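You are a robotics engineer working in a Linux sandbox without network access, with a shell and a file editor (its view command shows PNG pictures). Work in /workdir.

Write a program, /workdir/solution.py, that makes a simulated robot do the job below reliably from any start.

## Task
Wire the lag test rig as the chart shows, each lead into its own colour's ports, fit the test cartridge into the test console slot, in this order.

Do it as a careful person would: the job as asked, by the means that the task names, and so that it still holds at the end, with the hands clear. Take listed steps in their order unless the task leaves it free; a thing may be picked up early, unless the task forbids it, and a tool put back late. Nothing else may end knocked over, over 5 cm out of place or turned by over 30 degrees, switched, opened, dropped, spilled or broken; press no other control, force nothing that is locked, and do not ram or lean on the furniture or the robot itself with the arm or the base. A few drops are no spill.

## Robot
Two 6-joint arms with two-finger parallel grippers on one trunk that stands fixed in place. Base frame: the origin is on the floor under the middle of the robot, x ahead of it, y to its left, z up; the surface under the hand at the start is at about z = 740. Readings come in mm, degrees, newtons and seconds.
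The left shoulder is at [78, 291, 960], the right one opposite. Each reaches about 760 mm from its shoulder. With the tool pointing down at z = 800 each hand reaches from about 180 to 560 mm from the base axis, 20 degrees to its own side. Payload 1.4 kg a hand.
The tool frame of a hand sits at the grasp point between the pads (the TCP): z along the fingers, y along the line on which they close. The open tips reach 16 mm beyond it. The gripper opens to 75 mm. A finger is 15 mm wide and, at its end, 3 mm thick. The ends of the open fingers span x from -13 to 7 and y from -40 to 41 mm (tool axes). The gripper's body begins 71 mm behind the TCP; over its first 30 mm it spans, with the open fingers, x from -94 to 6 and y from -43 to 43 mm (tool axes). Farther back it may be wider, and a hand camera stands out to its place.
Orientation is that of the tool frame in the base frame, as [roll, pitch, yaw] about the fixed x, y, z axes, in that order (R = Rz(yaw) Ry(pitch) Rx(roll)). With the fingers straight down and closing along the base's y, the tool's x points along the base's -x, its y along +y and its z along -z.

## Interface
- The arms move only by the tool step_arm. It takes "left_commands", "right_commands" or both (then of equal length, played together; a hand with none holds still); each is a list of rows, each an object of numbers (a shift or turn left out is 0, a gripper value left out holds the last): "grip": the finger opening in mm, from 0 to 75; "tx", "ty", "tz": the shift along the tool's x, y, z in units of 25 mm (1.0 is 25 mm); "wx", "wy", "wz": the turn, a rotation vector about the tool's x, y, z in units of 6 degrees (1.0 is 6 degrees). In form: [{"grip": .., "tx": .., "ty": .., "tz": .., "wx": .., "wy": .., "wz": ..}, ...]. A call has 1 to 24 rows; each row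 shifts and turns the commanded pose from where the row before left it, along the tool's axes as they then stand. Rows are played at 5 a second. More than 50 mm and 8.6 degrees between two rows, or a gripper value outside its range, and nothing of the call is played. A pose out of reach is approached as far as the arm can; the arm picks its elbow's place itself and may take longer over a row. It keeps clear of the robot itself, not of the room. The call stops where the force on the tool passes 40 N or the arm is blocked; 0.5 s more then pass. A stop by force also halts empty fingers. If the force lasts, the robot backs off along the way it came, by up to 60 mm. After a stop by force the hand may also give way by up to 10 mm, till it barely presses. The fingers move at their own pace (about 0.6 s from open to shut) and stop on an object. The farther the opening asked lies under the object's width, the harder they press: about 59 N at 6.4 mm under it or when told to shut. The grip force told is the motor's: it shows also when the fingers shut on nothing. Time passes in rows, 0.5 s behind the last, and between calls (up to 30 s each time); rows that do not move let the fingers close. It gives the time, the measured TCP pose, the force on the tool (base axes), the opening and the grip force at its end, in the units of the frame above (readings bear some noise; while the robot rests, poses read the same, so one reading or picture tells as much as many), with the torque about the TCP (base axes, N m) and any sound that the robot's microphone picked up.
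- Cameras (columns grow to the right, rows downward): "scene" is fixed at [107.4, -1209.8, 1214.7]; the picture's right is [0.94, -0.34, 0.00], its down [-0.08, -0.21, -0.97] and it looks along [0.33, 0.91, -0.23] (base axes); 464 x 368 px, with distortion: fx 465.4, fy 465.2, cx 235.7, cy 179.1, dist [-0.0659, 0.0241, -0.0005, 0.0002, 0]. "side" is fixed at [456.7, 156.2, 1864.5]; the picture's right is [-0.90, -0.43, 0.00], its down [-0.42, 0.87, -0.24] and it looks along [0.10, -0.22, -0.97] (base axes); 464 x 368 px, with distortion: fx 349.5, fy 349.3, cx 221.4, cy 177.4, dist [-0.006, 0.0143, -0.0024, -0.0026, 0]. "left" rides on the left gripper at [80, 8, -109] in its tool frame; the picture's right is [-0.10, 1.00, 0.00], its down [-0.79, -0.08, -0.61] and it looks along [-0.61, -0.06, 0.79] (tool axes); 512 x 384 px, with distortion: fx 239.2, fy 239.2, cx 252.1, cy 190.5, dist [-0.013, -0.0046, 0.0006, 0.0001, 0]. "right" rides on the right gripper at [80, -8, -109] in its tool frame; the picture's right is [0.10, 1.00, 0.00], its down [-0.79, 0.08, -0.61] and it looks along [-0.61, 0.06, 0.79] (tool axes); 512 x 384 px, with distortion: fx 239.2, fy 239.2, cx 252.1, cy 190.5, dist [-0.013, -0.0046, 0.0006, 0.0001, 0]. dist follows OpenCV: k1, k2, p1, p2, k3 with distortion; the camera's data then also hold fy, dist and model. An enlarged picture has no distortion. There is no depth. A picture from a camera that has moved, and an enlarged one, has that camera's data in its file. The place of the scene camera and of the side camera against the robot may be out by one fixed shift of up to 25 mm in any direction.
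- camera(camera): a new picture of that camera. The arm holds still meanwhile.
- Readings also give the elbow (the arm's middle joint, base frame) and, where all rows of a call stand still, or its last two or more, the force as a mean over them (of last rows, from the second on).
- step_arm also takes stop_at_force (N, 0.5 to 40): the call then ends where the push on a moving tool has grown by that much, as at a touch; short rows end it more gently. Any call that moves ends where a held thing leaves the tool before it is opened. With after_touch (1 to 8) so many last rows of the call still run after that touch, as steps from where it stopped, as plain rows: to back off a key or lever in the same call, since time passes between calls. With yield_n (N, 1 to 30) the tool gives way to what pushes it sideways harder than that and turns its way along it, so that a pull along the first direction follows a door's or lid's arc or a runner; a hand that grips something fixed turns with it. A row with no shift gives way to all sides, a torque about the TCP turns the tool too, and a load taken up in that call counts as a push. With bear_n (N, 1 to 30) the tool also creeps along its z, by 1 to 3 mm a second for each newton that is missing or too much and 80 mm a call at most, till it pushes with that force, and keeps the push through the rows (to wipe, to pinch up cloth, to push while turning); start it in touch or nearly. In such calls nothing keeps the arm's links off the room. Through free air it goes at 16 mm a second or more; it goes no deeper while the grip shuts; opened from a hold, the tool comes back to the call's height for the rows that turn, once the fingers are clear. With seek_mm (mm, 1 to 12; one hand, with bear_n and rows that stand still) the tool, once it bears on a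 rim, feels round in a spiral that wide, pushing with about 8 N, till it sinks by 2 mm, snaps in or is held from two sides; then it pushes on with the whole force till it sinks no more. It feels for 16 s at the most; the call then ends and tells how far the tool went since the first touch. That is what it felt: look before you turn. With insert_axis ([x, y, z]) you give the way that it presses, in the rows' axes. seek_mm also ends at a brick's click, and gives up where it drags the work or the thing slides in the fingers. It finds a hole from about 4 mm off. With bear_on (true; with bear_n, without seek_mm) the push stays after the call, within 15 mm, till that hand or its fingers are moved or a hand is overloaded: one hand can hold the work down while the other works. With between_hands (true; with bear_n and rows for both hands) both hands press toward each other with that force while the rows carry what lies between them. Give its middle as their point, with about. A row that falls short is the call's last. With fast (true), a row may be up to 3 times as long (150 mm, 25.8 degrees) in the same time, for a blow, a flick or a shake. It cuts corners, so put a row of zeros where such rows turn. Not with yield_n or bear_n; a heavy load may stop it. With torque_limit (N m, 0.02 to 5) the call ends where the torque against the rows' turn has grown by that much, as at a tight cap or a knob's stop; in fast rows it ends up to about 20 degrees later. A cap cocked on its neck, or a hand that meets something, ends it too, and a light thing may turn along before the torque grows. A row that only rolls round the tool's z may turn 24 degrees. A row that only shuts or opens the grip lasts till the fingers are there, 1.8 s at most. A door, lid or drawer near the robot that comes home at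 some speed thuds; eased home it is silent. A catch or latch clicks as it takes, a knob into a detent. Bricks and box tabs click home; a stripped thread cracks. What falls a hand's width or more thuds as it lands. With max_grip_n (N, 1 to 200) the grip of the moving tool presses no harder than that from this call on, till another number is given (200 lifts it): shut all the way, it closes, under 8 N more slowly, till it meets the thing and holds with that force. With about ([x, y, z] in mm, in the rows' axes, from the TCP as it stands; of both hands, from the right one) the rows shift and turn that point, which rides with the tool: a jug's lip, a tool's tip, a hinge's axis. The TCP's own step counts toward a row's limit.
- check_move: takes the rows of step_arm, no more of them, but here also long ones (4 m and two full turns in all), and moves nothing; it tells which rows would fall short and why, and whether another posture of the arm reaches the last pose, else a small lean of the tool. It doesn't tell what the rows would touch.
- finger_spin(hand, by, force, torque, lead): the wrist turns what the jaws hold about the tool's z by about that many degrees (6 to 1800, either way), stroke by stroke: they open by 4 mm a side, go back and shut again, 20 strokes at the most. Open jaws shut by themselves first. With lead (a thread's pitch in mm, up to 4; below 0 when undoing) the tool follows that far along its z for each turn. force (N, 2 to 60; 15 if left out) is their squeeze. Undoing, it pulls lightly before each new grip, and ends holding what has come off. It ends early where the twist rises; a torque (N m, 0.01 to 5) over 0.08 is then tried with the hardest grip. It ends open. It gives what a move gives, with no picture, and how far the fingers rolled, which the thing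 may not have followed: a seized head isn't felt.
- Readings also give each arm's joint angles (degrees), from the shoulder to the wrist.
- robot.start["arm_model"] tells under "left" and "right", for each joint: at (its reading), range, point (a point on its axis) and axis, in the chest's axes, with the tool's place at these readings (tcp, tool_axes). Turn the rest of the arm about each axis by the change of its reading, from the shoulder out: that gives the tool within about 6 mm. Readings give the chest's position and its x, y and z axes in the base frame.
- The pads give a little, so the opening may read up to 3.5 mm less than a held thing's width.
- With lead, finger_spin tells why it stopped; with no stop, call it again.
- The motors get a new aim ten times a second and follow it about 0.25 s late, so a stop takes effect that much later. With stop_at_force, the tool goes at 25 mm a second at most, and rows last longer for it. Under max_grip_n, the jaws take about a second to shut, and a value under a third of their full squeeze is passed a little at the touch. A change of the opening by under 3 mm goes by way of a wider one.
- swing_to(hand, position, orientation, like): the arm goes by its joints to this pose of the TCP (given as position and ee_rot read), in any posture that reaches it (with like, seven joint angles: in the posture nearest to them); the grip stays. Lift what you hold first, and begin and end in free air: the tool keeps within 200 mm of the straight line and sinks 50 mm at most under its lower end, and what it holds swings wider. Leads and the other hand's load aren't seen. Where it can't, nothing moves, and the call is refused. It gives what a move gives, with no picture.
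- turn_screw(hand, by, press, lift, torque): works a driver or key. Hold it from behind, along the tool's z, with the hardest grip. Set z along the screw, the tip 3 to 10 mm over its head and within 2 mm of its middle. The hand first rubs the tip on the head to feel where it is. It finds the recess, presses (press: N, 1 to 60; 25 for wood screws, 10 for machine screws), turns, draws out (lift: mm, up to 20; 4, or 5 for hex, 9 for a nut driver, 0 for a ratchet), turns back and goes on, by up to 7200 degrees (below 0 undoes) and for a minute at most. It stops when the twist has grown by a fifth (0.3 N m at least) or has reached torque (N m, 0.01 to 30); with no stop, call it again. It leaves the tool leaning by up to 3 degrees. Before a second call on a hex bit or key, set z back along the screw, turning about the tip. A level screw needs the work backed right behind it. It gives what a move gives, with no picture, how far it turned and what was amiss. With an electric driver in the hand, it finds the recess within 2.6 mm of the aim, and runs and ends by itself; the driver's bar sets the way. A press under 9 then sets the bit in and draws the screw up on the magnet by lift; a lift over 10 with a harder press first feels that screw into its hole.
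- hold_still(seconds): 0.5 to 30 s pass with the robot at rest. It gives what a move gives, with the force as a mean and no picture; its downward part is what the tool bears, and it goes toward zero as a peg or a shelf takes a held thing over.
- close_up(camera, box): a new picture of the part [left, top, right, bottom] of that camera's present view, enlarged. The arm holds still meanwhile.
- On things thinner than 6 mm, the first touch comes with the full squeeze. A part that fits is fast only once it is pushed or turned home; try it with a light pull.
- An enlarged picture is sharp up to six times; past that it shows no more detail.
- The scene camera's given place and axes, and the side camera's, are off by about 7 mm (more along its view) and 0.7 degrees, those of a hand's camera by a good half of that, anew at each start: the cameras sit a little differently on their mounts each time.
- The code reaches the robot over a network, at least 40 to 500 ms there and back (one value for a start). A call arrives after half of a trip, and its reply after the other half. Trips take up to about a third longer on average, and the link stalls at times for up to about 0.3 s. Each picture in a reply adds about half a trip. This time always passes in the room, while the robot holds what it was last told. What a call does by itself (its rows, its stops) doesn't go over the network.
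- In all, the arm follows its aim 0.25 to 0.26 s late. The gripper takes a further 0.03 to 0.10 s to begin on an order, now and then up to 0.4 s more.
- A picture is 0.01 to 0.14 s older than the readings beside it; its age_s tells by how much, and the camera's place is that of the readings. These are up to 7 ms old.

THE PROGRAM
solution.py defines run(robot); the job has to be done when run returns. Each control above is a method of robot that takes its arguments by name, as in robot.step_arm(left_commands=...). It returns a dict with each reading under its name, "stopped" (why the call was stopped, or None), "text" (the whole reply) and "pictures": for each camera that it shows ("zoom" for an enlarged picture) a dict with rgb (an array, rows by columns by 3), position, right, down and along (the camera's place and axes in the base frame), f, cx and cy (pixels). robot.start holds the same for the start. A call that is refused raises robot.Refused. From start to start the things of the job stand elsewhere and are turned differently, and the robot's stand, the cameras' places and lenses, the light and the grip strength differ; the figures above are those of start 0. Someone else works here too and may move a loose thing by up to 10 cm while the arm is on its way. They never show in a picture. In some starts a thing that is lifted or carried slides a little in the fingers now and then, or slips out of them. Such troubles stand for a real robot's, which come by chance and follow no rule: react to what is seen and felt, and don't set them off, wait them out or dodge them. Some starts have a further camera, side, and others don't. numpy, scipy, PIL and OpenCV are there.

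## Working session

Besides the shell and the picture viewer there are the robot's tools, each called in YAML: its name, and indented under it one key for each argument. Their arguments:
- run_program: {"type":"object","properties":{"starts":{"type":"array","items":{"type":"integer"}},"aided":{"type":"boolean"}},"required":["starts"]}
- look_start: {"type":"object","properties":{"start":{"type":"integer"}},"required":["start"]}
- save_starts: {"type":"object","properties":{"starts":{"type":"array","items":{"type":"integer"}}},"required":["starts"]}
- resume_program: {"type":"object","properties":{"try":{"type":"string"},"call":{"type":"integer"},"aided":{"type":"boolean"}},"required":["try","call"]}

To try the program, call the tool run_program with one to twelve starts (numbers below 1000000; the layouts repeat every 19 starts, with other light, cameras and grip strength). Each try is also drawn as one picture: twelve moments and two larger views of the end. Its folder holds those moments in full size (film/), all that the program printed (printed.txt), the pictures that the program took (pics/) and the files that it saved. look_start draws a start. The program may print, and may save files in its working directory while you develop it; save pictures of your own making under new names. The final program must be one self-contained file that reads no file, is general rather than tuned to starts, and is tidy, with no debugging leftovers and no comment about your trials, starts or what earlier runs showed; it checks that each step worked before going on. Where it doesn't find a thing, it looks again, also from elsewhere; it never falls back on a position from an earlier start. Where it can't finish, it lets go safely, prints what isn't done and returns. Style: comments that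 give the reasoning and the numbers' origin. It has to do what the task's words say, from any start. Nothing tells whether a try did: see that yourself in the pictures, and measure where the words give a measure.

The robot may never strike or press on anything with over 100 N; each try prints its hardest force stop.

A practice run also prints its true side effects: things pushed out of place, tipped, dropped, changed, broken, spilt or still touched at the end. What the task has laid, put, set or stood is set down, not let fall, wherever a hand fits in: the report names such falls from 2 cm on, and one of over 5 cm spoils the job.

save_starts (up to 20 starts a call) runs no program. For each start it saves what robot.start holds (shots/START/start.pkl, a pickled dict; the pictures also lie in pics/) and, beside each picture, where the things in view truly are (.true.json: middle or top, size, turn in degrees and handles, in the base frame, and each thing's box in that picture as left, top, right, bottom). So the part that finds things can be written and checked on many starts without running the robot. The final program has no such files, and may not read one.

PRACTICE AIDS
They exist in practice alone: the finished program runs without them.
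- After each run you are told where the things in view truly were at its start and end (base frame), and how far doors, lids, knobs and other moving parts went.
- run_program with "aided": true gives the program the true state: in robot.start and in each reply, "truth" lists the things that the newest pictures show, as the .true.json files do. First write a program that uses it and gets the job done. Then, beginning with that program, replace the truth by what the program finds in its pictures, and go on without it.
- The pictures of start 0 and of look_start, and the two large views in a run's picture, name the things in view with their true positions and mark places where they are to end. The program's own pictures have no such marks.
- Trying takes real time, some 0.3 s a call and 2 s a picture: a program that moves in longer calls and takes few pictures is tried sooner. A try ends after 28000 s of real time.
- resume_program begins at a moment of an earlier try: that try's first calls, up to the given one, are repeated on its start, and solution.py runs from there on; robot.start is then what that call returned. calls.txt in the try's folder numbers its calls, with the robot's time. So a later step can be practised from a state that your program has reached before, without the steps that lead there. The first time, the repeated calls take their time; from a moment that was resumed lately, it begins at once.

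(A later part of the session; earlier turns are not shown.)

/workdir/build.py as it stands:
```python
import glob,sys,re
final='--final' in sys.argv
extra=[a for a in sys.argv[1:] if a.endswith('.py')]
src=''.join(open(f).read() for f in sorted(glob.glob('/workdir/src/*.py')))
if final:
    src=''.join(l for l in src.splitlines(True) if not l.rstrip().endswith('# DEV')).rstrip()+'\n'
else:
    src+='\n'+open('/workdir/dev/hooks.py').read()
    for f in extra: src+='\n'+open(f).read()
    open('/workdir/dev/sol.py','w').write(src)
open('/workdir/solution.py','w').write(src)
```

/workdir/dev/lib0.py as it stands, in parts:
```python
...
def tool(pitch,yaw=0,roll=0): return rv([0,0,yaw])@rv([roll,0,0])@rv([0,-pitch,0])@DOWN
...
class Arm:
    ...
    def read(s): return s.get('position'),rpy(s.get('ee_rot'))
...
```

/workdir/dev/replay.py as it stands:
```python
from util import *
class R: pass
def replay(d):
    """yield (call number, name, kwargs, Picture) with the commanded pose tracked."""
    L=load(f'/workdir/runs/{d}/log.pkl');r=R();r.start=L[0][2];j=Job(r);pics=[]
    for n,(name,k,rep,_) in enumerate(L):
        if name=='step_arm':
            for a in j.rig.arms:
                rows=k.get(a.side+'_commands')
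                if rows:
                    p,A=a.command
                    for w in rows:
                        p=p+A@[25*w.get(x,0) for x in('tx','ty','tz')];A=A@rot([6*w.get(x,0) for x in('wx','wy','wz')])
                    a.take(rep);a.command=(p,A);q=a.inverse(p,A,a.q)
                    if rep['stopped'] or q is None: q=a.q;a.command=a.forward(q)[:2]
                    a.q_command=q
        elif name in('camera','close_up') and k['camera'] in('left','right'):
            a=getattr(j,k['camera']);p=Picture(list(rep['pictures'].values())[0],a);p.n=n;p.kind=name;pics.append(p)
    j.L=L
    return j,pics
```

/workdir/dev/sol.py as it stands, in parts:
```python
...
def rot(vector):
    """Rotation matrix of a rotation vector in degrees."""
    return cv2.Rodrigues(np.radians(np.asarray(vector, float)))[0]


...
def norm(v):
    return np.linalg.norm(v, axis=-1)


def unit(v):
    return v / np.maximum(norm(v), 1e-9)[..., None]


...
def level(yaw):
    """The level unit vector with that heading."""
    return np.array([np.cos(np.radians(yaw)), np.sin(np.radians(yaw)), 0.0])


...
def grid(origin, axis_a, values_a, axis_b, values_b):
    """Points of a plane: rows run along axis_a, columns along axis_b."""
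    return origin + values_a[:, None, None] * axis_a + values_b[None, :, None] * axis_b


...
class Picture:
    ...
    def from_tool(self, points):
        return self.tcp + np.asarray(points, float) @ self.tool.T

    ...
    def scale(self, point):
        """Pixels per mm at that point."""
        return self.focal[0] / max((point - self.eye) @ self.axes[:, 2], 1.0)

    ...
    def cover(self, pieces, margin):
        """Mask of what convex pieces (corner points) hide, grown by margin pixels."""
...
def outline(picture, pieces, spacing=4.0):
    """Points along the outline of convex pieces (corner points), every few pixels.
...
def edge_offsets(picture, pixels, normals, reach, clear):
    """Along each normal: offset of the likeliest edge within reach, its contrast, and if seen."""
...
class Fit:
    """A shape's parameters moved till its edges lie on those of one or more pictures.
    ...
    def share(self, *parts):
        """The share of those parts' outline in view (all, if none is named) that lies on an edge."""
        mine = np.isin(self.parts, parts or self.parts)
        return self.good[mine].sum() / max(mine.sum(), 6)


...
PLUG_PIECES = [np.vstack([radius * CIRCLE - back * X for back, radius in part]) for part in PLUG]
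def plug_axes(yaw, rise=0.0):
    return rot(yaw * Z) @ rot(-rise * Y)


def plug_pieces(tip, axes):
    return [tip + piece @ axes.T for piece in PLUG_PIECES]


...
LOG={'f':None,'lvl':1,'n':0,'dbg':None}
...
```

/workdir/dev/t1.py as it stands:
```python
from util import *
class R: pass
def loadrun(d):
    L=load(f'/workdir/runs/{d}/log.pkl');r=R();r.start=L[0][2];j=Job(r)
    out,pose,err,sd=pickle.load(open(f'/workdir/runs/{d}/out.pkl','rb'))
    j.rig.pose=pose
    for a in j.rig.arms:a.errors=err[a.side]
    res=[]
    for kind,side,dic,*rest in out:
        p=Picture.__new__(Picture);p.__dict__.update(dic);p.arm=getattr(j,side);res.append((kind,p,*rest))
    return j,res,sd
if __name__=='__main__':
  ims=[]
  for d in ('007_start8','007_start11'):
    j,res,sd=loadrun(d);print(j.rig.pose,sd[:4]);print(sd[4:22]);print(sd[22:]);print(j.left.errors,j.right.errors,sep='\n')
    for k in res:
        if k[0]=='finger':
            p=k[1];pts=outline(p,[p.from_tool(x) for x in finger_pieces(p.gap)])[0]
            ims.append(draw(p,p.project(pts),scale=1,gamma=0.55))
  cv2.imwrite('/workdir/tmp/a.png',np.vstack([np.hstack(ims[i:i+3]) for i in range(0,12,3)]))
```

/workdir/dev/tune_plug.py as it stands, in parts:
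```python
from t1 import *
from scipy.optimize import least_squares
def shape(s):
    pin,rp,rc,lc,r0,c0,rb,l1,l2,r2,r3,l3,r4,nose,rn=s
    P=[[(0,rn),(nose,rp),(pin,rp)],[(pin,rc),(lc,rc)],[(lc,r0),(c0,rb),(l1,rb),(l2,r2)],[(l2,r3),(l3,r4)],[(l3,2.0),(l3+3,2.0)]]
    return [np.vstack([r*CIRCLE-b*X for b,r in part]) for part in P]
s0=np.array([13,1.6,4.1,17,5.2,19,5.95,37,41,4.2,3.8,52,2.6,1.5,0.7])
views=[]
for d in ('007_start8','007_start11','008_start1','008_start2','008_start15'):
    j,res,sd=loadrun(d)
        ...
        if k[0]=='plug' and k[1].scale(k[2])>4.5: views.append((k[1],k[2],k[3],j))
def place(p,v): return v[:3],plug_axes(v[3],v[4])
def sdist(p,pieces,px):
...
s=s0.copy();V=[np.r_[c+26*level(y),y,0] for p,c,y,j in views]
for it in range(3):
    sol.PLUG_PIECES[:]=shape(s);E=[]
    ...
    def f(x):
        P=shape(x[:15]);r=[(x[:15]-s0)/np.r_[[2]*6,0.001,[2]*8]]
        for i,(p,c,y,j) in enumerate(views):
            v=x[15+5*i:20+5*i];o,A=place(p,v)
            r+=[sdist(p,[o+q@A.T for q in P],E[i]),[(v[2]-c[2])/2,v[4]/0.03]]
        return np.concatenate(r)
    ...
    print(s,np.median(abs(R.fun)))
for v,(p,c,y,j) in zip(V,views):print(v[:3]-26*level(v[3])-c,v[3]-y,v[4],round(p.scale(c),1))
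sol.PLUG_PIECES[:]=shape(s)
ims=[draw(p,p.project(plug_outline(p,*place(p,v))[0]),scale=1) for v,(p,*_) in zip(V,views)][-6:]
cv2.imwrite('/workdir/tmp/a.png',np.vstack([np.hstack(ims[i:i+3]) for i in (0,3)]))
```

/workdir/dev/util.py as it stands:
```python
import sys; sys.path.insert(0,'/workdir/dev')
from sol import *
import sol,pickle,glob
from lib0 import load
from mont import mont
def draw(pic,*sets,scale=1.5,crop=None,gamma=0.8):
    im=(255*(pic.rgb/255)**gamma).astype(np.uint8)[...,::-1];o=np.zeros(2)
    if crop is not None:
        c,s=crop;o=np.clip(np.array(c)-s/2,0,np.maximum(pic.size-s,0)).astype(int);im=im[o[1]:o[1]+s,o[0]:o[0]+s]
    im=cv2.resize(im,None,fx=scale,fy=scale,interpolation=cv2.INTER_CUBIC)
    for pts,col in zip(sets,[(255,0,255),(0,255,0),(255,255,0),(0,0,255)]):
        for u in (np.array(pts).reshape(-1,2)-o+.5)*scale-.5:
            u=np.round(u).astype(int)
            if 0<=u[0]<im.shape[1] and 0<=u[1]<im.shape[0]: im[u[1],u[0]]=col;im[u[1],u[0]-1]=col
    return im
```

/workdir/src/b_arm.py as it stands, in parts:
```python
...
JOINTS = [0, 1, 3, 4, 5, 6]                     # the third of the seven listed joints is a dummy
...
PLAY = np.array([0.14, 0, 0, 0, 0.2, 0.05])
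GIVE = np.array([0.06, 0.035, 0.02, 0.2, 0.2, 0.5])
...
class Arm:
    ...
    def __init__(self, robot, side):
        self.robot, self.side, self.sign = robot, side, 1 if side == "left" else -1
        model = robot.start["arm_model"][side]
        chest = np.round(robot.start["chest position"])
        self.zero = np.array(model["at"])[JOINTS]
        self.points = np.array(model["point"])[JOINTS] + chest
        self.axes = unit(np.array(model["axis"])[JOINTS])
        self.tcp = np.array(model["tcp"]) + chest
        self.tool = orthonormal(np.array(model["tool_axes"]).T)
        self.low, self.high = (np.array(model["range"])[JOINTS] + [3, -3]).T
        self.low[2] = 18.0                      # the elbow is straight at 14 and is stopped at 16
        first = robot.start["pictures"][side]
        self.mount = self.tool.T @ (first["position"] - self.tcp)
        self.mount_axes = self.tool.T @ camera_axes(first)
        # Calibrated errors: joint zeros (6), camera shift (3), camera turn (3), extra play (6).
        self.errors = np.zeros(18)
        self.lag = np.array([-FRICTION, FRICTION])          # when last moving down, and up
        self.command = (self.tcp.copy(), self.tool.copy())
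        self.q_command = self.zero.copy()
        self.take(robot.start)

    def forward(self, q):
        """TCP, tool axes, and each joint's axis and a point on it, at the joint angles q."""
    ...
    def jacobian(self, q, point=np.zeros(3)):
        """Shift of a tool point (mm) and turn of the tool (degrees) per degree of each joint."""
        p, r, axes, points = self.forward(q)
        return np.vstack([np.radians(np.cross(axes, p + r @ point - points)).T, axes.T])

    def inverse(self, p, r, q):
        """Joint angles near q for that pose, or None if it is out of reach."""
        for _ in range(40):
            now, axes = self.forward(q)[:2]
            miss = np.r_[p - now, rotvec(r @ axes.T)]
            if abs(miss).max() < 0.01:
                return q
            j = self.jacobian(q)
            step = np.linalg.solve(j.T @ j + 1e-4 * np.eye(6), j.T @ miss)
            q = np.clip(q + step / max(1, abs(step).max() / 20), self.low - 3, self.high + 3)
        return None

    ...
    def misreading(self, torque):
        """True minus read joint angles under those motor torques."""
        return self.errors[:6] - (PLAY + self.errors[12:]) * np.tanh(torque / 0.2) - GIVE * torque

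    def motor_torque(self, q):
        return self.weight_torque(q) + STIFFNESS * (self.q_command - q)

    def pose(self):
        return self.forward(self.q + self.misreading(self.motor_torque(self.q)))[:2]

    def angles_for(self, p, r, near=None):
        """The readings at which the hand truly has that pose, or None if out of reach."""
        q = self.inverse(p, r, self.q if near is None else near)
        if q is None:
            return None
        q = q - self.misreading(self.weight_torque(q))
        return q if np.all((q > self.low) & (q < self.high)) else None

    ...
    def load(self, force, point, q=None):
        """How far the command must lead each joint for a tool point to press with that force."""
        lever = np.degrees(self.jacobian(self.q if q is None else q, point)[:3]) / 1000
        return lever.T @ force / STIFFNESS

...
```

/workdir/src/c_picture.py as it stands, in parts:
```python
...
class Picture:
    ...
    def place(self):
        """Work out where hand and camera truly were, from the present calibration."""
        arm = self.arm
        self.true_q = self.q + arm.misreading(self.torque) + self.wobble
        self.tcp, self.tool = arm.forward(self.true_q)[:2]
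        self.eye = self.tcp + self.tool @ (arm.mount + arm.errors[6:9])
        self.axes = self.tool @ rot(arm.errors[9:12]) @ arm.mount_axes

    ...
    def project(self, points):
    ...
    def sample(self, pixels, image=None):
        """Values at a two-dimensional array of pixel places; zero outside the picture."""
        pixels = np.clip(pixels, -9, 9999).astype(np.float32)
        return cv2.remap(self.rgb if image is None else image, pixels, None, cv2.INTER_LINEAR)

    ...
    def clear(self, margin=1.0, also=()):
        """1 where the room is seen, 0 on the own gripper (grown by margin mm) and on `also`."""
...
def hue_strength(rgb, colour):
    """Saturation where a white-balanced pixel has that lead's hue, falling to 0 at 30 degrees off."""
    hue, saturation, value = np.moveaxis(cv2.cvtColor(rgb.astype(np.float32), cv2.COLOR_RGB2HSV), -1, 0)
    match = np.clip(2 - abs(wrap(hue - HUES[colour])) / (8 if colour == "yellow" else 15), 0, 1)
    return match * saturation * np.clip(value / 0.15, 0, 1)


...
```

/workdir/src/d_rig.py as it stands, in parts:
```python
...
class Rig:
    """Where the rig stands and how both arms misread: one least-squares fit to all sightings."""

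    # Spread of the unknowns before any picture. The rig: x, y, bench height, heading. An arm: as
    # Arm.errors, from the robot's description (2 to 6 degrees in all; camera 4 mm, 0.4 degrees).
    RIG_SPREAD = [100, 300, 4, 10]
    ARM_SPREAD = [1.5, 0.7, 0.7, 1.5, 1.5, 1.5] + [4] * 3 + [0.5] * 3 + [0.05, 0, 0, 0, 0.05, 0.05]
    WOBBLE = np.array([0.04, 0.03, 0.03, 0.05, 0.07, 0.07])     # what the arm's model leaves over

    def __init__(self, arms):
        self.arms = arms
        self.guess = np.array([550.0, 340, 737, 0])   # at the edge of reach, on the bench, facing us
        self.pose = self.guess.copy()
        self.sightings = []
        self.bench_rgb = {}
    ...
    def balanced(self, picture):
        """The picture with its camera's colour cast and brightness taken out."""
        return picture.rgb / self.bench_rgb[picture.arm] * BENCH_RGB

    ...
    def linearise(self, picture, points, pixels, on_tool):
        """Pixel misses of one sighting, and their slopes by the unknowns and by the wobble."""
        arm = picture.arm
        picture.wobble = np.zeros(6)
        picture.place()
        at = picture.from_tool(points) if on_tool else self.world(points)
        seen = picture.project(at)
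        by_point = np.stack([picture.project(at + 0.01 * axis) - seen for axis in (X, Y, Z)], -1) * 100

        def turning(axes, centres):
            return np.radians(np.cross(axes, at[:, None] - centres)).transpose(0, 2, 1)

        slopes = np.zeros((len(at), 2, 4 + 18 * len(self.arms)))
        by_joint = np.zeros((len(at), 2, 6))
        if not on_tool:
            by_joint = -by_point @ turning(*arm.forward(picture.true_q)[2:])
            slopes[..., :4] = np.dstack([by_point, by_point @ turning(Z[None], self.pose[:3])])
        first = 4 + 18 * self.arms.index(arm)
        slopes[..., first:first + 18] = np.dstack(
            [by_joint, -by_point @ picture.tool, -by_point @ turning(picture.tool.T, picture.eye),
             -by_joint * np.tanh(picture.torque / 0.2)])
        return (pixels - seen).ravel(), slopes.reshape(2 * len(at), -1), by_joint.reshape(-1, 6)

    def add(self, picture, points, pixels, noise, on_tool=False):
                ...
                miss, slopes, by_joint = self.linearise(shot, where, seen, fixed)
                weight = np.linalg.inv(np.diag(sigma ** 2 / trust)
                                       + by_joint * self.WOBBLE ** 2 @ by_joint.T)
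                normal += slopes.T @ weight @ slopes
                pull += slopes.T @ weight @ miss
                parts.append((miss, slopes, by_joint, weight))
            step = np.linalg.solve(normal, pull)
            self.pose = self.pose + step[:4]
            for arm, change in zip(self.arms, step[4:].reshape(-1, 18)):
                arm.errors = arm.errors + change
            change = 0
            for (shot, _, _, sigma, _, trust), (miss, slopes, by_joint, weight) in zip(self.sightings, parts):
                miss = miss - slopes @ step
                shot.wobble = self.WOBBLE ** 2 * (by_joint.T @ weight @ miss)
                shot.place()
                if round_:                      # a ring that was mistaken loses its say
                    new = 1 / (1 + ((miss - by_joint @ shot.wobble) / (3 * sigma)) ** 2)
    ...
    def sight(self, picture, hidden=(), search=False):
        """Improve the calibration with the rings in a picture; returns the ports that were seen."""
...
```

```bash
cd /workdir && python3 - <<'E'
s=open('src/b_arm.py').read()
s=s.replace('''        # Calibrated errors: joint zeros (6), camera shift (3), camera turn (3), extra play (6).
        self.errors = np.zeros(18)
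''','''        # Calibrated errors: joint zeros (6), camera shift (3), camera turn (3), and the error of
        # the TCP in the start pose (3), which is only some mm however wrong the joint zeros are.
        self.errors = np.zeros(15)
        self.start_levers = self.jacobian(self.zero)[:3]
''')
s=s.replace('''        return self.errors[:6] - (PLAY + self.errors[12:]) * np.tanh(torque / 0.2) - GIVE * torque
''','''        return self.errors[:6] - PLAY * np.tanh(torque / 0.2) - GIVE * torque

    @property
    def base_shift(self):
        return self.errors[12:] - self.start_levers @ self.errors[:6]
''')
s=s.replace('''        return self.forward(self.q + self.misreading(self.motor_torque(self.q)))[:2]
''','''        p, r = self.forward(self.q + self.misreading(self.motor_torque(self.q)))[:2]
        return p + self.base_shift, r
''')
s=s.replace("q = self.inverse(p, r, self.q if near","q = self.inverse(p - self.base_shift, r, self.q if near")
s=s.replace("[JOINTS] + [3, -3]).T","[JOINTS] + [2, -2]).T").replace("self.low - 3, self.high + 3","self.low - 3, self.high + 6")
open('src/b_arm.py','w').write(s)
s=open('src/c_picture.py').read()
s=s.replace('''        self.tcp, self.tool = arm.forward(self.true_q)[:2]
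''','''        tcp, self.tool, self.joint_axes, joint_points = arm.forward(self.true_q)
        self.tcp, self.joint_points = tcp + arm.base_shift, joint_points + arm.base_shift
''')
open('src/c_picture.py','w').write(s)
s=open('src/d_rig.py').read()
s=s.replace("[1.5, 0.7, 0.7, 1.5, 1.5, 1.5] + [4] * 3 + [0.5] * 3 + [0.05, 0, 0, 0, 0.05, 0.05]","[0.4, 0.4, 0.4, 2, 2, 2] + [3] * 3 + [0.4] * 3 + [3] * 3")
s=s.replace("4 + 18 *","4 + 15 *").replace("first + 18]","first + 15]").replace("reshape(-1, 18)","reshape(-1, 15)")
s=s.replace("turning(*arm.forward(picture.true_q)[2:])","turning(picture.joint_axes, picture.joint_points)")
s=s.replace('''        by_joint = np.zeros((len(at), 2, 6))
''','''        by_joint, by_base = np.zeros((len(at), 2, 6)), -by_point * (not on_tool)
''')
s=s.replace('''            [by_joint, -by_point @ picture.tool, -by_point @ turning(picture.tool.T, picture.eye),
             -by_joint * np.tanh(picture.torque / 0.2)])''','''            [by_joint - by_base @ arm.start_levers, -by_point @ picture.tool,
             -by_point @ turning(picture.tool.T, picture.eye), by_base])''')
open('src/d_rig.py','w').write(s)
E
python3 build.py; cd dev; cat > t3.py <<'E'
from replay import *
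sol.LOG['lvl']=0
for d in sys.argv[1:]:
    j,pics=replay(d);out=[]
    for s in ('right','left'):
        for p in [p for p in pics if p.kind=='camera' and p.arm.side==s]: j.rig.sight(p,search=True)
    print(d,j.rig.pose)
    for s in ('right','left'): print('  ',getattr(j,s).errors)
    for p in pics:p.place()
    pickle.dump((j.rig.pose,j.left.errors,j.right.errors),open(f'/workdir/tmp/cal_{d}.pkl','wb'))
    # offset of coloured plugs against truth
    for s in ('right','left'):
      res=[]
      for p in [p for p in pics if p.arm.side==s and p.kind=='camera']:
        for t in j.L[0][2]['truth']:
            col=t['name'].split()[0]
            if 'plug' not in t['name'] or col=='white':continue
            A=plug_axes(t['yaw']+90);c=np.r_[t['centre'][:2],j.rig.bench+6]-3*A[:,0];st=np.arange(-25,25.1,.5)
            px=p.project(grid(c,A[:,0],st,A[:,1],st))
            if p.sample(px,p.clear(3)).min()<.9:continue
            h=hue_strength(p.sample(px,j.rig.balanced(p)),col);m=cv2.morphologyEx((h>0.55).astype(np.uint8),cv2.MORPH_OPEN,np.ones((19,19)))
            if m.sum()>600: res.append(A[:2,:2]@(np.argwhere(m).mean(0)/2-25))
      if res:print('    vs truth',s,len(res),np.median(res,0))
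E
python3 t3.py 008_start{1,2,7,15,18} 007_start{8,11,16}
```

```text
008_start1 [556.   344.48 737.7   -0.02]
   [ 0.1   0.04  0.53  2.84 -0.01  2.13  0.4   3.4  -1.63 -0.18 -0.16 -0.11  0.72 -4.61  0.54]
   [ 0.23  0.04  0.54 -2.01  0.62 -1.87 -1.68  0.28  0.92 -0.44 -0.15  0.12 -0.73  4.61 -0.93]
    vs truth right 27 [-7.5   5.62]
    vs truth left 26 [-6.44  7.35]
008_start2 [557.76 338.4  737.53  -0.15]
   [-0.11  0.28  0.1   2.81 -0.52  0.81 -2.    0.42  2.04 -0.19  0.03  0.09  0.24  5.13 -0.  ]
   [-0.    0.22  0.32 -3.86 -0.61  1.93  1.3  -2.05  0.51 -0.27 -0.54 -0.06 -0.25 -5.13 -0.3 ]
    vs truth right 22 [-5.24  0.15]
    vs truth left 27 [-5.17  0.35]
008_start7 [554.23 390.14 735.47   0.31]
   [-0.07  0.64  0.34 -0.12 -1.   -2.52  6.05 -2.11 -4.07 -0.01 -0.2  -0.05 -0.13 -1.57  0.2 ]
   [-0.07  0.56  0.48 -0.41  0.42  2.21  0.59 -0.53 -2.64 -0.09 -0.08 -0.04  0.12  1.57  0.66]
    vs truth right 28 [-6.01  0.6 ]
    vs truth left 36 [-7.06  1.24]
008_start15 [555.62 387.59 737.77   0.35]
   [-0.19  0.34  0.32 -1.47 -1.78 -1.7  -0.59  1.2   1.82  0.39  0.03 -0.09  1.    1.87 -0.05]
   [-0.11 -0.02  0.35  2.52 -0.3   2.38 -1.74 -1.69 -0.84  0.19 -0.07 -0.06 -1.01 -1.87 -0.39]
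    vs truth right 30 [-6.06 -1.67]
    vs truth left 43 [-5.06 -0.46]
008_start18 [554.78 341.12 737.89   0.36]
   [ 0.34  0.37  0.1   0.31 -0.02 -4.29  2.76 -1.64 -6.09 -0.16 -0.31 -0.12  0.59 -0.24  1.51]
   [ 0.38 -0.28  0.25 -0.71  2.41 -2.05 -0.44 -0.51 -1.15  0.23 -0.11  0.1  -0.6   0.24 -2.01]
    vs truth right 29 [-6.41  1.87]
    vs truth left 29 [-6.29  3.18]
007_start8 [557.04 337.4  738.2   -0.16]
   [-0.46  0.28  0.39  1.43 -1.46 -2.43 -3.53 -0.03  2.19  0.39 -0.27 -0.06  1.85  2.31 -0.12]
   [-0.08 -0.02 -0.05 -2.35 -0.87  1.17 -5.12 -0.86  4.71  0.23 -0.37 -0.06 -1.86 -2.31 -0.56]
    vs truth right 25 [-6.33 -0.38]
    vs truth left 29 [-6.05  0.44]
007_start11 [556.21 387.15 738.13  -0.05]
   [-0.18  0.38  0.3  -0.57 -0.08  1.94 -2.77  2.98 -1.9   0.21 -0.48 -0.03  1.74  0.29 -0.33]
   [ 0.18 -0.14  0.16  0.41  0.43 -0.79  2.87  1.28 -3.56  0.3   0.4  -0.02 -1.75 -0.29 -0.31]
    vs truth right 19 [-5.64 -0.16]
    vs truth left 25 [-6.55 -0.54]
007_start16 [504.9  391.64 737.96   0.02]
   [-0.34 -0.02  0.65  1.5  -0.72  1.93 -2.2   2.33  1.09  0.09 -0.19 -0.05  1.59 -3.02 -0.74]
   [-0.18  0.16  0.65 -0.3  -0.26 -0.7  -1.98 -2.46 -2.98 -0.19 -0.33  0.16 -1.55  3.02  0.2 ]
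    vs truth right 19 [-7.85  3.53]
    vs truth left 25 [-7.28  4.33]
```

```bash
cd /workdir && sed -i 's/\[0.4, 0.4, 0.4, 2, 2, 2\] + \[3\] \* 3 + \[0.4\] \* 3 + \[3\] \* 3/[0.5, 0.5, 0.5, 2, 2, 2] + [3] * 3 + [0.4] * 3 + [4, 6, 3]/' src/d_rig.py && python3 build.py && cd dev && cat >> replay.py <<'E'
def calibrated(d):
    j,pics=replay(d);j.rig.pose,j.left.errors,j.right.errors=pickle.load(open(f'/workdir/tmp/cal_{d}.pkl','rb'))
    for p in pics:p.place()
    return j,pics
RUNS=['008_start%d'%k for k in(1,2,7,15,18)]+['007_start%d'%k for k in(8,11,16)]
E
python3 - <<'E'
s=open('tune_plug.py').read()
a=s.index("for d in ('007");b=s.index('def place')
s=s[:a]+'''for d in RUNS:
    j,pics=calibrated(d)
    for p in pics:
        for t in j.L[0][2]['truth']:
            if 'plug' in t['name'] and p.kind=='close_up':
                c=np.r_[t['centre'][:2],j.rig.bench+6]
                if p.scale(c)>4.5 and norm(p.project(c)-p.size/2)<130:
                    px=np.argwhere(cv2.erode((hue_strength(j.rig.balanced(p),t['name'].split()[0])>.5).astype(np.uint8),np.ones((31,31))))[:,::-1]
                    px=px[norm(px-p.project(c))<170];A=plug_axes(t['yaw']+90)
                    best=min(itertools.product(range(-12,13,2),repeat=2),key=lambda o:(lambda m:-m[px[:,1],px[:,0]].sum())(cv2.distanceTransform(p.cover(plug_pieces(c+A@[23+o[0],o[1],0],A)[2:3],0),2,3)))
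                    views.append((p,c+A@[*best,0],t['yaw']+90,j));print(d,best)
'''+s[b:]
s=s.replace('from t1 import *','from replay import *').replace('v[4]/0.03','v[4]/0.3').replace('[-6:]','[-12:]').replace('(0,3)]','(0,3,6,9)]')
open('tune_plug.py','w').write(s)
E
rm ../tmp/a.png; time python3 tune_plug.py
```

```text
008_start1 (-12, 4)
008_start1 (-8, 4)
008_start2 (-8, 4)
008_start2 (-6, 2)
008_start15 (-4, 0)
008_start15 (-4, 0)
007_start8 (-6, 0)
007_start8 (-10, -2)
007_start11 (-6, 0)
007_start11 (-8, 0)
007_start11 (-10, 0)
007_start16 (-6, 4)
007_start16 (-8, 4)
007_start16 (-10, 4)
[13.59  1.57  4.11 17.44  5.19 18.57  5.81 37.45 41.57  4.55  4.02 51.5   2.76  1.27  1.04] 0.3982773797102652
[13.58  1.6   4.09 17.4   5.17 18.48  5.77 37.17 41.25  4.55  4.   51.11  2.75  1.32  0.99] 0.32207712041781633
[13.71  1.64  4.11 17.5   5.15 18.59  5.75 37.34 41.38  4.55  3.99 51.28  2.74  1.23  1.17] 0.2692385537290818
[ 3.33 -0.79 -1.88] -0.49048816371543325 -0.02722043938746789 6.3
[0.46 0.13 0.  ] -0.9350456483194449 -1.0514553305513097 8.4
[3.05 0.22 0.07] -0.12639877308402347 -0.07331808772381643 6.1
[0.36 0.04 0.28] 0.34238729215209673 -1.6236532900209897 8.5
[ 0.18 -0.07  1.31] -0.7156219043834531 -2.871863416111319 6.3
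[-2.   -0.73  0.26] 0.16793685671662306 -1.583268468413622 8.3
[ 3.    0.71 -1.23] -0.12716437489909183 -1.4870387120828192 7.0
[ 4.54  0.6  -0.53] -0.3284686372288217 -1.117883136951814 8.4
[ 0.07 -0.76 -0.08] 0.3543858865963492 0.021189751541273578 6.2
[ 2.49 -0.29  0.39] -0.5558463450873329 -1.8638509987355902 7.1
[ 3.51 -0.4   0.17] -0.39023226177704373 -1.658135346595759 8.3
[-0.11 -0.22  0.36] -0.10565724290384404 0.012281326099482709 6.5
[ 2.17  0.04 -0.33] -0.7829295593555963 -2.1209543546380147 7.2
[ 2.98  0.88 -0.07] -0.3291029566034487 -2.083877452269925 8.3
real	0m27.228s
user	0m31.402s
sys	0m0.134s
```

View /workdir/tmp/a.png

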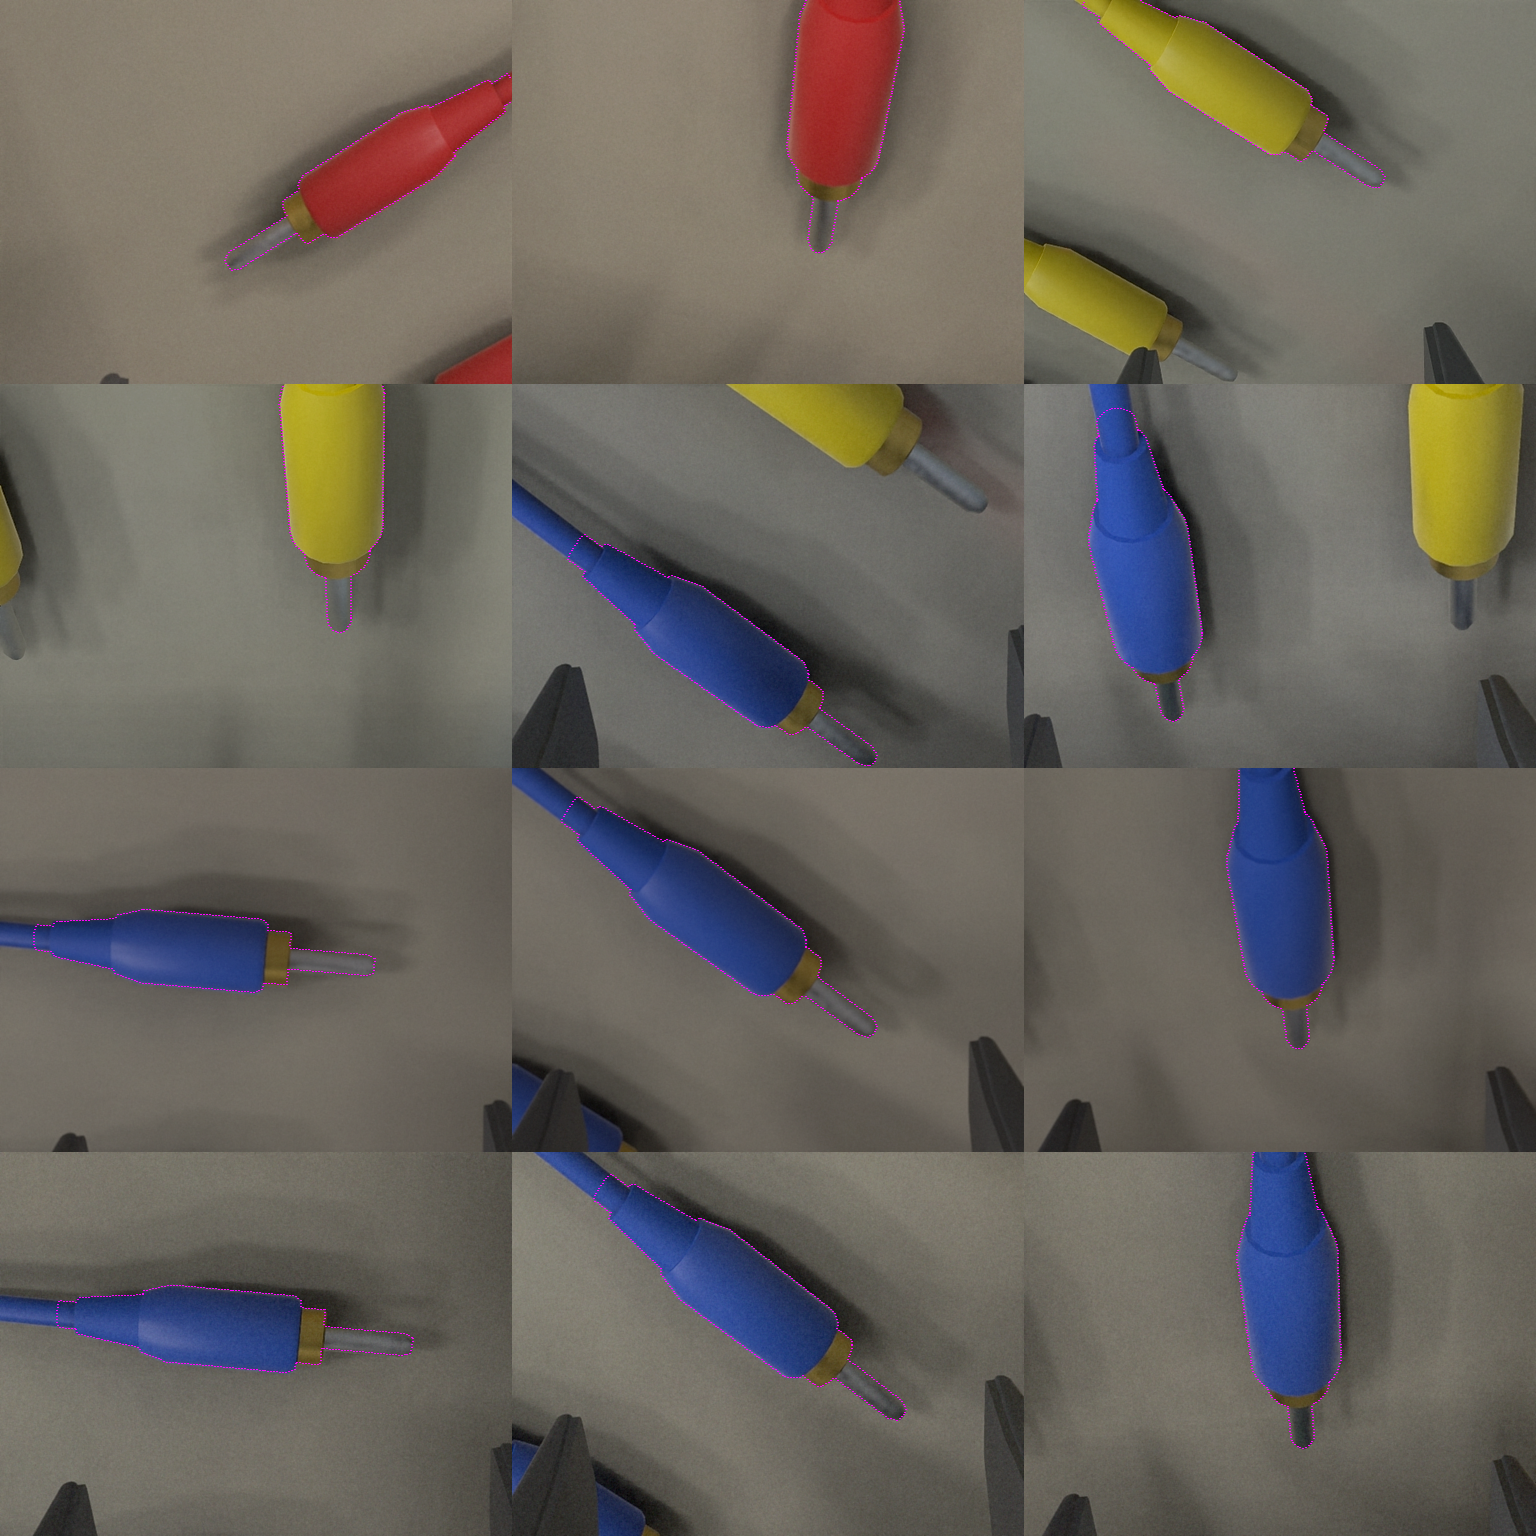

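```bash
cd /workdir/dev && python3 - <<'E'
s=open('tune_plug.py').read()
s=s.replace("pin,rp,rc,lc,r0,c0,rb,l1,l2,r2,r3,l3,r4,nose,rn=s","pin,rp,rc,lc,r0,c0,rb,l1,l2,r2,r3,rf,r4,nose,rn=s;l3=52")
s=s.replace("[(0,rn),(nose,rp),(pin,rp)]","[(0,0.3),(nose*.3,rn),(nose,rp),(pin,rp)]").replace("(c0,rb)","(c0,rf)")
s=s.replace("s0=np.array([13,1.6,4.1,17,5.2,19,5.95,37,41,4.2,3.8,52,2.6,1.5,0.7])","s0=np.array([14,1.6,4.15,18,5.2,19,5.95,38,42,4.6,4,5.7,2.8,1.6,1.15])")
s=s.replace("np.r_[[2]*6,0.001,[2]*8]","2").replace("plug_axes(v[3],v[4])","plug_axes(v[3],v[4]*FREE)").replace("views=[]","views=[];FREE=0").replace(";print(d,best)","").replace("for it in range(3)","for it in (0,1,2,2)")
s=s.replace("ims=[draw",'''FREE=1
for v,(p,c,y,j) in zip(V,views):
    F=Fit([(p,p.clear(3))],place,plug_outline,v+[1,1,1,2,3],[5,5,5,5,8],3);print(F.values-v,F.doubt,F.share())
ims=[draw''')
open('tune_plug.py','w').write(s)
E
python3 tune_plug.py
cat > tune_finger.py <<'E'
from replay import *
from scipy.optimize import least_squares
def shape(s,gap):
    xb,zt,y0,xf,xu,ya,za,ys,zs,yo,yp=s
    P=[[(xb,y0,zt),(xf,y0,zt),(xu,y0,-10),(xb,yp,zt),(xb,yp+3,-20)],[(xb,ya,za),(xb,ya+.7,za-.1),(xb,ys,zs),(xb,yo,-20),(xb,yp,zt),(xb,yp,-20)]]
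    return [np.array([(x,side*(gap/2+y),z) for x,y,z in q]) for side in(-1,1) for q in P]
s0=np.array([6,14,-.3,-3,-22,1.5,14.6,3,13,9,.8])
def sdist(p,pieces,px):
    out=[]
    for piece in pieces:
        fl=p.project(piece);h=fl[cv2.convexHull(fl.astype(np.float32),returnPoints=False).ravel()]
        n=unit((np.roll(h,-1,0)-h)[:,::-1]*[1,-1]);out.append((px@n.T-(h*n).sum(1)).max(1))
    return np.min(out,0)
views=[]
for d in RUNS:
    j,pics=calibrated(d)
    for p in pics:
        if p.kind=='close_up' and norm(p.project(p.from_tool([0,0,5]))-p.size/2)<45 and p.gap>10: views.append(p);p.d=d
def place(p,v): return p.from_tool(v[:3]),p.tool@rot(v[3]*Z)
def edges(p,o,A):
    pts,n,k=outline(p,[o+q@A.T for q in shape(s,p.gap)],3.);ok=((pts-o)@A)[:,2]>-9
    return pts[ok],n[ok],k[ok]
s=s0.copy();V=[]
for p in views:
    cl=np.ones(p.rgb.shape[:2],np.float32)
    V.append(max((Fit([(p,cl)],place,edges,[x,y,0,0],[3,3,3,1],2) for x in(-3,0,3) for y in(-2,0,2)),key=Fit.share).values)
n0=len(s0)
for it in (0,1,2,2):
    E=[]
    for p,v in zip(views,V):
        pts,n,o=edges(p,*place(p,v));px=p.project(pts)
        off,con,seen=edge_offsets(p,px,n,[10,5,3][it],cl);ok=seen&(con>0.5);E.append((px+off[:,None]*n)[ok])
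    def f(x):
        r=[(x[:n0]-s0)/5]
        for i,p in enumerate(views):
            v=x[n0+4*i:n0+4+4*i];o,A=place(p,v)
            r+=[sdist(p,[o+q@A.T for q in shape(x[:n0],p.gap)],E[i]),v/[6,6,6,2]]
        return np.concatenate(r)
    R=least_squares(f,np.r_[s,np.ravel(V)],loss='cauchy',f_scale=[2,1,.5][it],max_nfev=15);s=R.x[:n0];V=list(R.x[n0:].reshape(-1,4))
    print(s,np.median(abs(R.fun)))
for p,v in zip(views,V):print(p.d,p.arm.side,p.gap,v)
ims=[draw(p,p.project(edges(p,*place(p,v))[0]),scale=1,gamma=.55) for v,p in zip(V,views)][3:9]
cv2.imwrite('/workdir/tmp/a.png',np.vstack([np.hstack(ims[i:i+3]) for i in (0,3)]))
E
rm ../tmp/a.png; python3 tune_finger.py
```

```text
[14.06  1.6   4.12 17.88  5.22 19.    5.85 37.85 42.    4.57  4.05  5.84  2.76  1.93  1.06] 0.4047216213639331
[14.08  1.64  4.15 17.88  5.21 19.    5.87 37.82 41.96  4.62  4.07  5.86  2.78  1.77  1.06] 0.3355491219592466
[14.13  1.66  4.17 17.88  5.18 19.01  5.88 37.86 41.96  4.63  4.07  5.86  2.79  1.86  1.07] 0.28802323362562277
[14.15  1.66  4.16 17.91  5.18 19.04  5.88 37.9  42.    4.63  4.06  5.87  2.8   1.87  1.05] 0.28360047541917766
[  4.01   2.87 -13.59] -0.3842152632012308 -1.0018562667157121e-19 6.3
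[ 2.85 -0.76 -1.77] -0.9498707748461506 -6.547606640773101e-20 8.4
[ 3.69  1.8  -3.22] -0.1897116552172129 -8.909102909127023e-20 6.1
[ 2.81  1.14 -1.37] 0.18254340562756965 2.1951746412530174e-20 8.5
[ 1.35 -0.85 -0.33] 0.16276101451941205 -1.6775196263129967e-20 6.3
[ 0.6  -0.32 -1.41] 0.11325123499662748 4.2281459999577456e-20 8.3
[ 4.19 -0.36 -2.51] 0.5719358842591387 3.4458575311164653e-20 7.0
[ 7.48  0.06 -2.05] -0.1552617906051159 2.603759078123897e-21 8.4
[ 0.34 -1.04 -3.38] 0.3461449981081025 -2.4291321953683417e-20 6.2
[ 3.64 -1.15 -0.83] 0.1658972939855692 1.5811955690797356e-20 7.1
[ 6.82 -0.57 -1.54] -0.29447334160542604 -3.247116296829682e-21 8.3
[ 0.28 -0.46 -2.63] -0.0927350145145005 1.2265108977783485e-20 6.5
[ 3.29 -0.83 -1.42] -0.05698211973268785 -1.094700210231419e-20 7.2
[ 6.57  0.62 -2.  ] -0.3192096201367036 0.0 8.3
[-0.89 -1.3   4.08 -1.89  5.01] [0.38 0.47 1.82 0.87 2.76] 0.6033755274261603
[0.02 0.01 0.16 0.02 0.59] [0.43 0.17 0.42 0.11 0.43] 0.9016393442622951
[ 0.01  0.01 -0.09 -0.02 -0.06] [0.1  0.33 0.84 0.65 1.67] 0.8734693877551021
[-0.08 -0.01  0.05  0.04 -0.08] [0.3  0.13 0.29 0.12 0.38] 0.9144385026737968
[ 0.01 -0.04 -0.11 -0.06 -0.14] [0.1  0.2  0.63 0.43 1.3 ] 0.9330543933054394
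[-0.04 -0.02  0.05 -0.02  0.05] [0.35 0.07 0.34 0.1  0.39] 0.9835164835164835
[-0.07  0.1   0.2   0.04  0.07] [0.13 0.17 0.33 0.44 0.87] 0.9233576642335767
[0.04 0.   0.   0.03 0.12] [0.32 0.07 0.2  0.08 0.28] 0.8755020080321285
[-0.01  0.06  0.65  0.09  0.97] [0.13 0.16 1.76 0.25 2.73] 0.8199233716475096
[0.01 0.04 0.05 0.15 0.34] [0.11 0.14 0.34 0.37 0.87] 0.8432055749128919
[-0.36  0.02  0.15 -0.01 -0.41] [0.36 0.05 0.22 0.08 0.35] 0.9760765550239234
[-0.01  0.04  0.2   0.11  0.9 ] [0.12 0.11 1.46 0.18 2.37] 0.8074074074074075
[-0.06 -0.01  0.02 -0.18 -0.42] [0.12 0.12 0.3  0.31 0.78] 0.9125874125874126
[-0.68  0.05  0.31  0.01 -0.77] [0.33 0.05 0.22 0.08 0.37] 0.9681818181818181
[  4.76  15.95   0.17  -6.35 -28.11   1.74  16.91   3.25  15.86   9.72   1.24] 0.2428141313027652
[  4.54  14.74   0.19  -6.51 -27.4    1.83  15.72   3.29  14.58   9.51   1.18] 0.23591345858767454
[  4.44  15.45   0.18  -6.47 -28.51   1.74  16.41   3.25  15.43   9.6    1.21] 0.19721892512302475
[  4.4   14.62   0.18  -6.47 -27.87   1.83  15.58   3.29  14.45   9.46   1.17] 0.18819671675521477
008_start1 right 31.7 [ 0.05  1.48  2.94 -0.11]
008_start1 right 17.8 [-0.72  1.56  4.03 -0.1 ]
008_start2 right 32.3 [0.   0.89 0.89 0.14]
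008_start2 right 18.4 [-0.97  1.02  2.46  0.19]
008_start15 left 32.3 [ 0.05  0.46  0.99 -0.13]
008_start15 left 18.2 [-0.26  0.44  1.49 -0.16]
007_start8 right 62.4 [ 0.83  2.44 -1.67  0.18]
007_start8 right 35.5 [ 0.31  2.51 -0.79  0.19]
007_start8 right 12.5 [-1.05  2.69  1.55  0.3 ]
007_start8 left 61.8 [ 0.36  1.2   0.69 -0.08]
007_start8 left 34.9 [-0.16  1.17  1.5  -0.08]
007_start8 left 11.8 [-0.87  1.1   2.65 -0.14]
007_start11 right 61.8 [ 1.25  0.27 -2.65  0.04]
007_start11 right 34.8 [ 0.87  0.32 -2.06  0.09]
007_start11 right 11.8 [-0.48  0.45  0.29  0.21]
007_start11 left 61.9 [0.05 0.44 0.41 0.31]
007_start11 left 34.9 [-0.35  0.43  1.05  0.31]
007_start11 left 11.8 [-1.42  0.3   2.85  0.26]
007_start16 right 62.5 [0.3  1.22 0.42 0.25]
007_start16 right 35.5 [-0.08  1.29  1.    0.38]
007_start16 right 11.5 [-1.53  1.45  3.5   0.55]
007_start16 left 61.8 [0.1  0.66 1.04 0.11]
007_start16 left 34.8 [-0.36  0.64  1.76  0.16]
007_start16 left 11.8 [-1.53  0.59  3.82  0.18]
```

View /workdir/tmp/a.png

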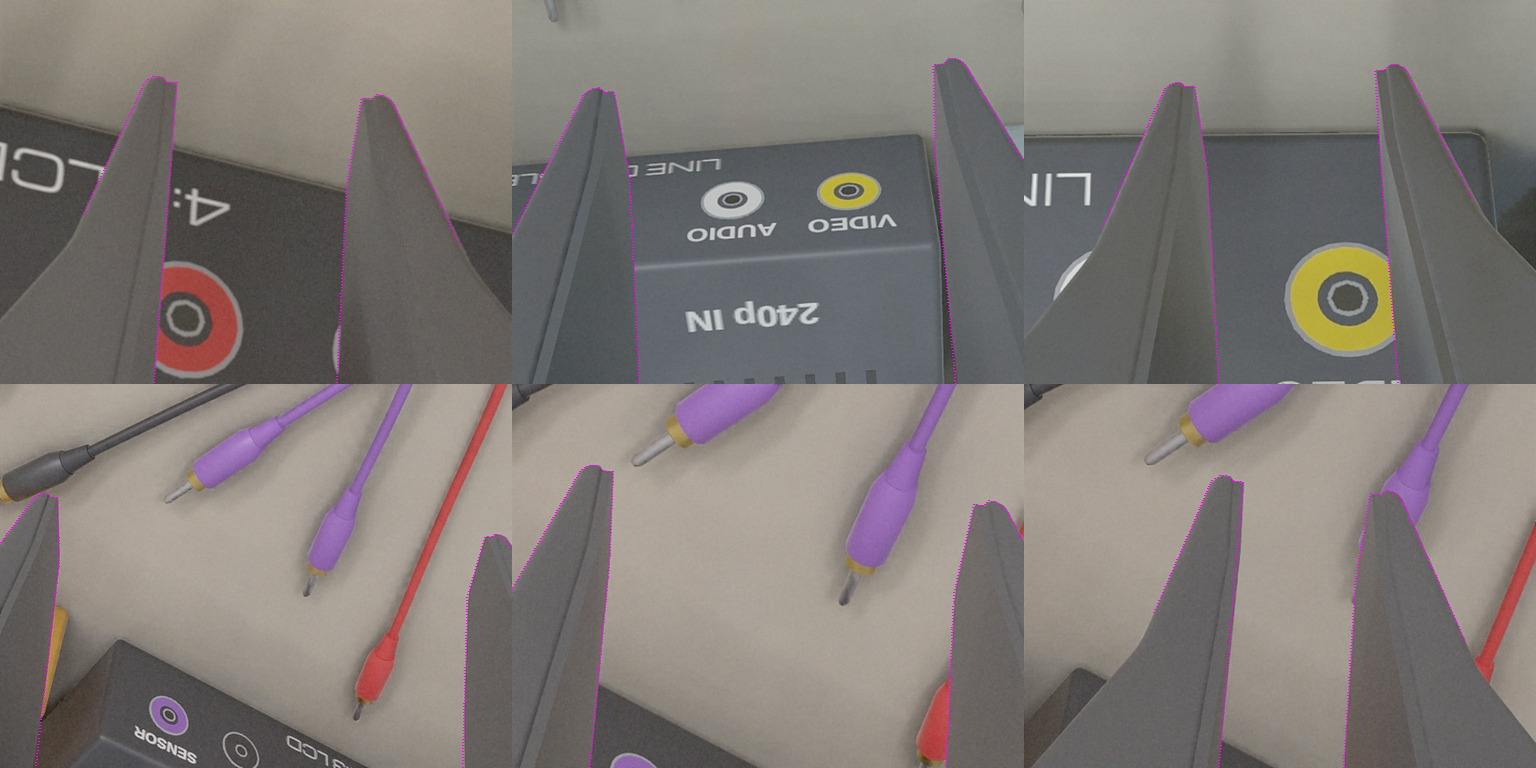

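```bash
cd /workdir/dev && python3 - <<'E'
s=open('tune_plug.py').read()
s=s[:s.index('s=s0.copy();V=')]+'''
s=np.array([14.15,1.66,4.16,17.91,5.18,19.04,5.88,37.9,42.,4.63,4.06,5.87,2.8,1.87,1.05]);base=shape(s)[:4]
for jj in {id(v[3]):v[3] for v in views}.values():
    vs=[v for v in views if v[3] is jj];p,c,y,j=vs[-1];out=[]
    sol.PLUG_PIECES[:]=base
    F=[max((Fit([(p,p.clear(3))],place,plug_outline,np.r_[c+d*level(y),y,0],[5,5,3,4,.5],3) for d in(24,27,30)),key=Fit.share) for p,c,y,j in vs]
    # scale k about each eye that brings the views together
    mids=np.array([f.values[:3]-25*level(f.values[3]) for f in F]);eyes=np.array([v[0].eye for v in vs])
    A=np.vstack([np.c_[np.eye(3),-(m-e)] for m,e in zip(mids,eyes)]);x,res,*_=np.linalg.lstsq(A,eyes.ravel(),rcond=None)
    print('scale',round(x[3],4),'height',round(x[2]-jj.rig.bench,2),res**.5,[round(f.share(),2) for f in F])
'''
open('tune_plug2.py','w').write(s)
E
python3 tune_plug2.py
```

```text
scale 0.9535 height 9.15 [1.34] [np.float64(0.66), np.float64(0.9)]
scale 0.9796 height 7.15 [0.66] [np.float64(0.86), np.float64(0.92)]
scale 1.0056 height 4.25 [0.83] [np.float64(0.94), np.float64(0.97)]
scale 1.0122 height 2.42 [0.8] [np.float64(0.94), np.float64(0.89)]
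scale 0.9844 height 6.6 [1.42] [np.float64(0.82), np.float64(0.85), np.float64(0.98)]
scale 0.985 height 6.26 [1.31] [np.float64(0.8), np.float64(0.92), np.float64(0.98)]
```

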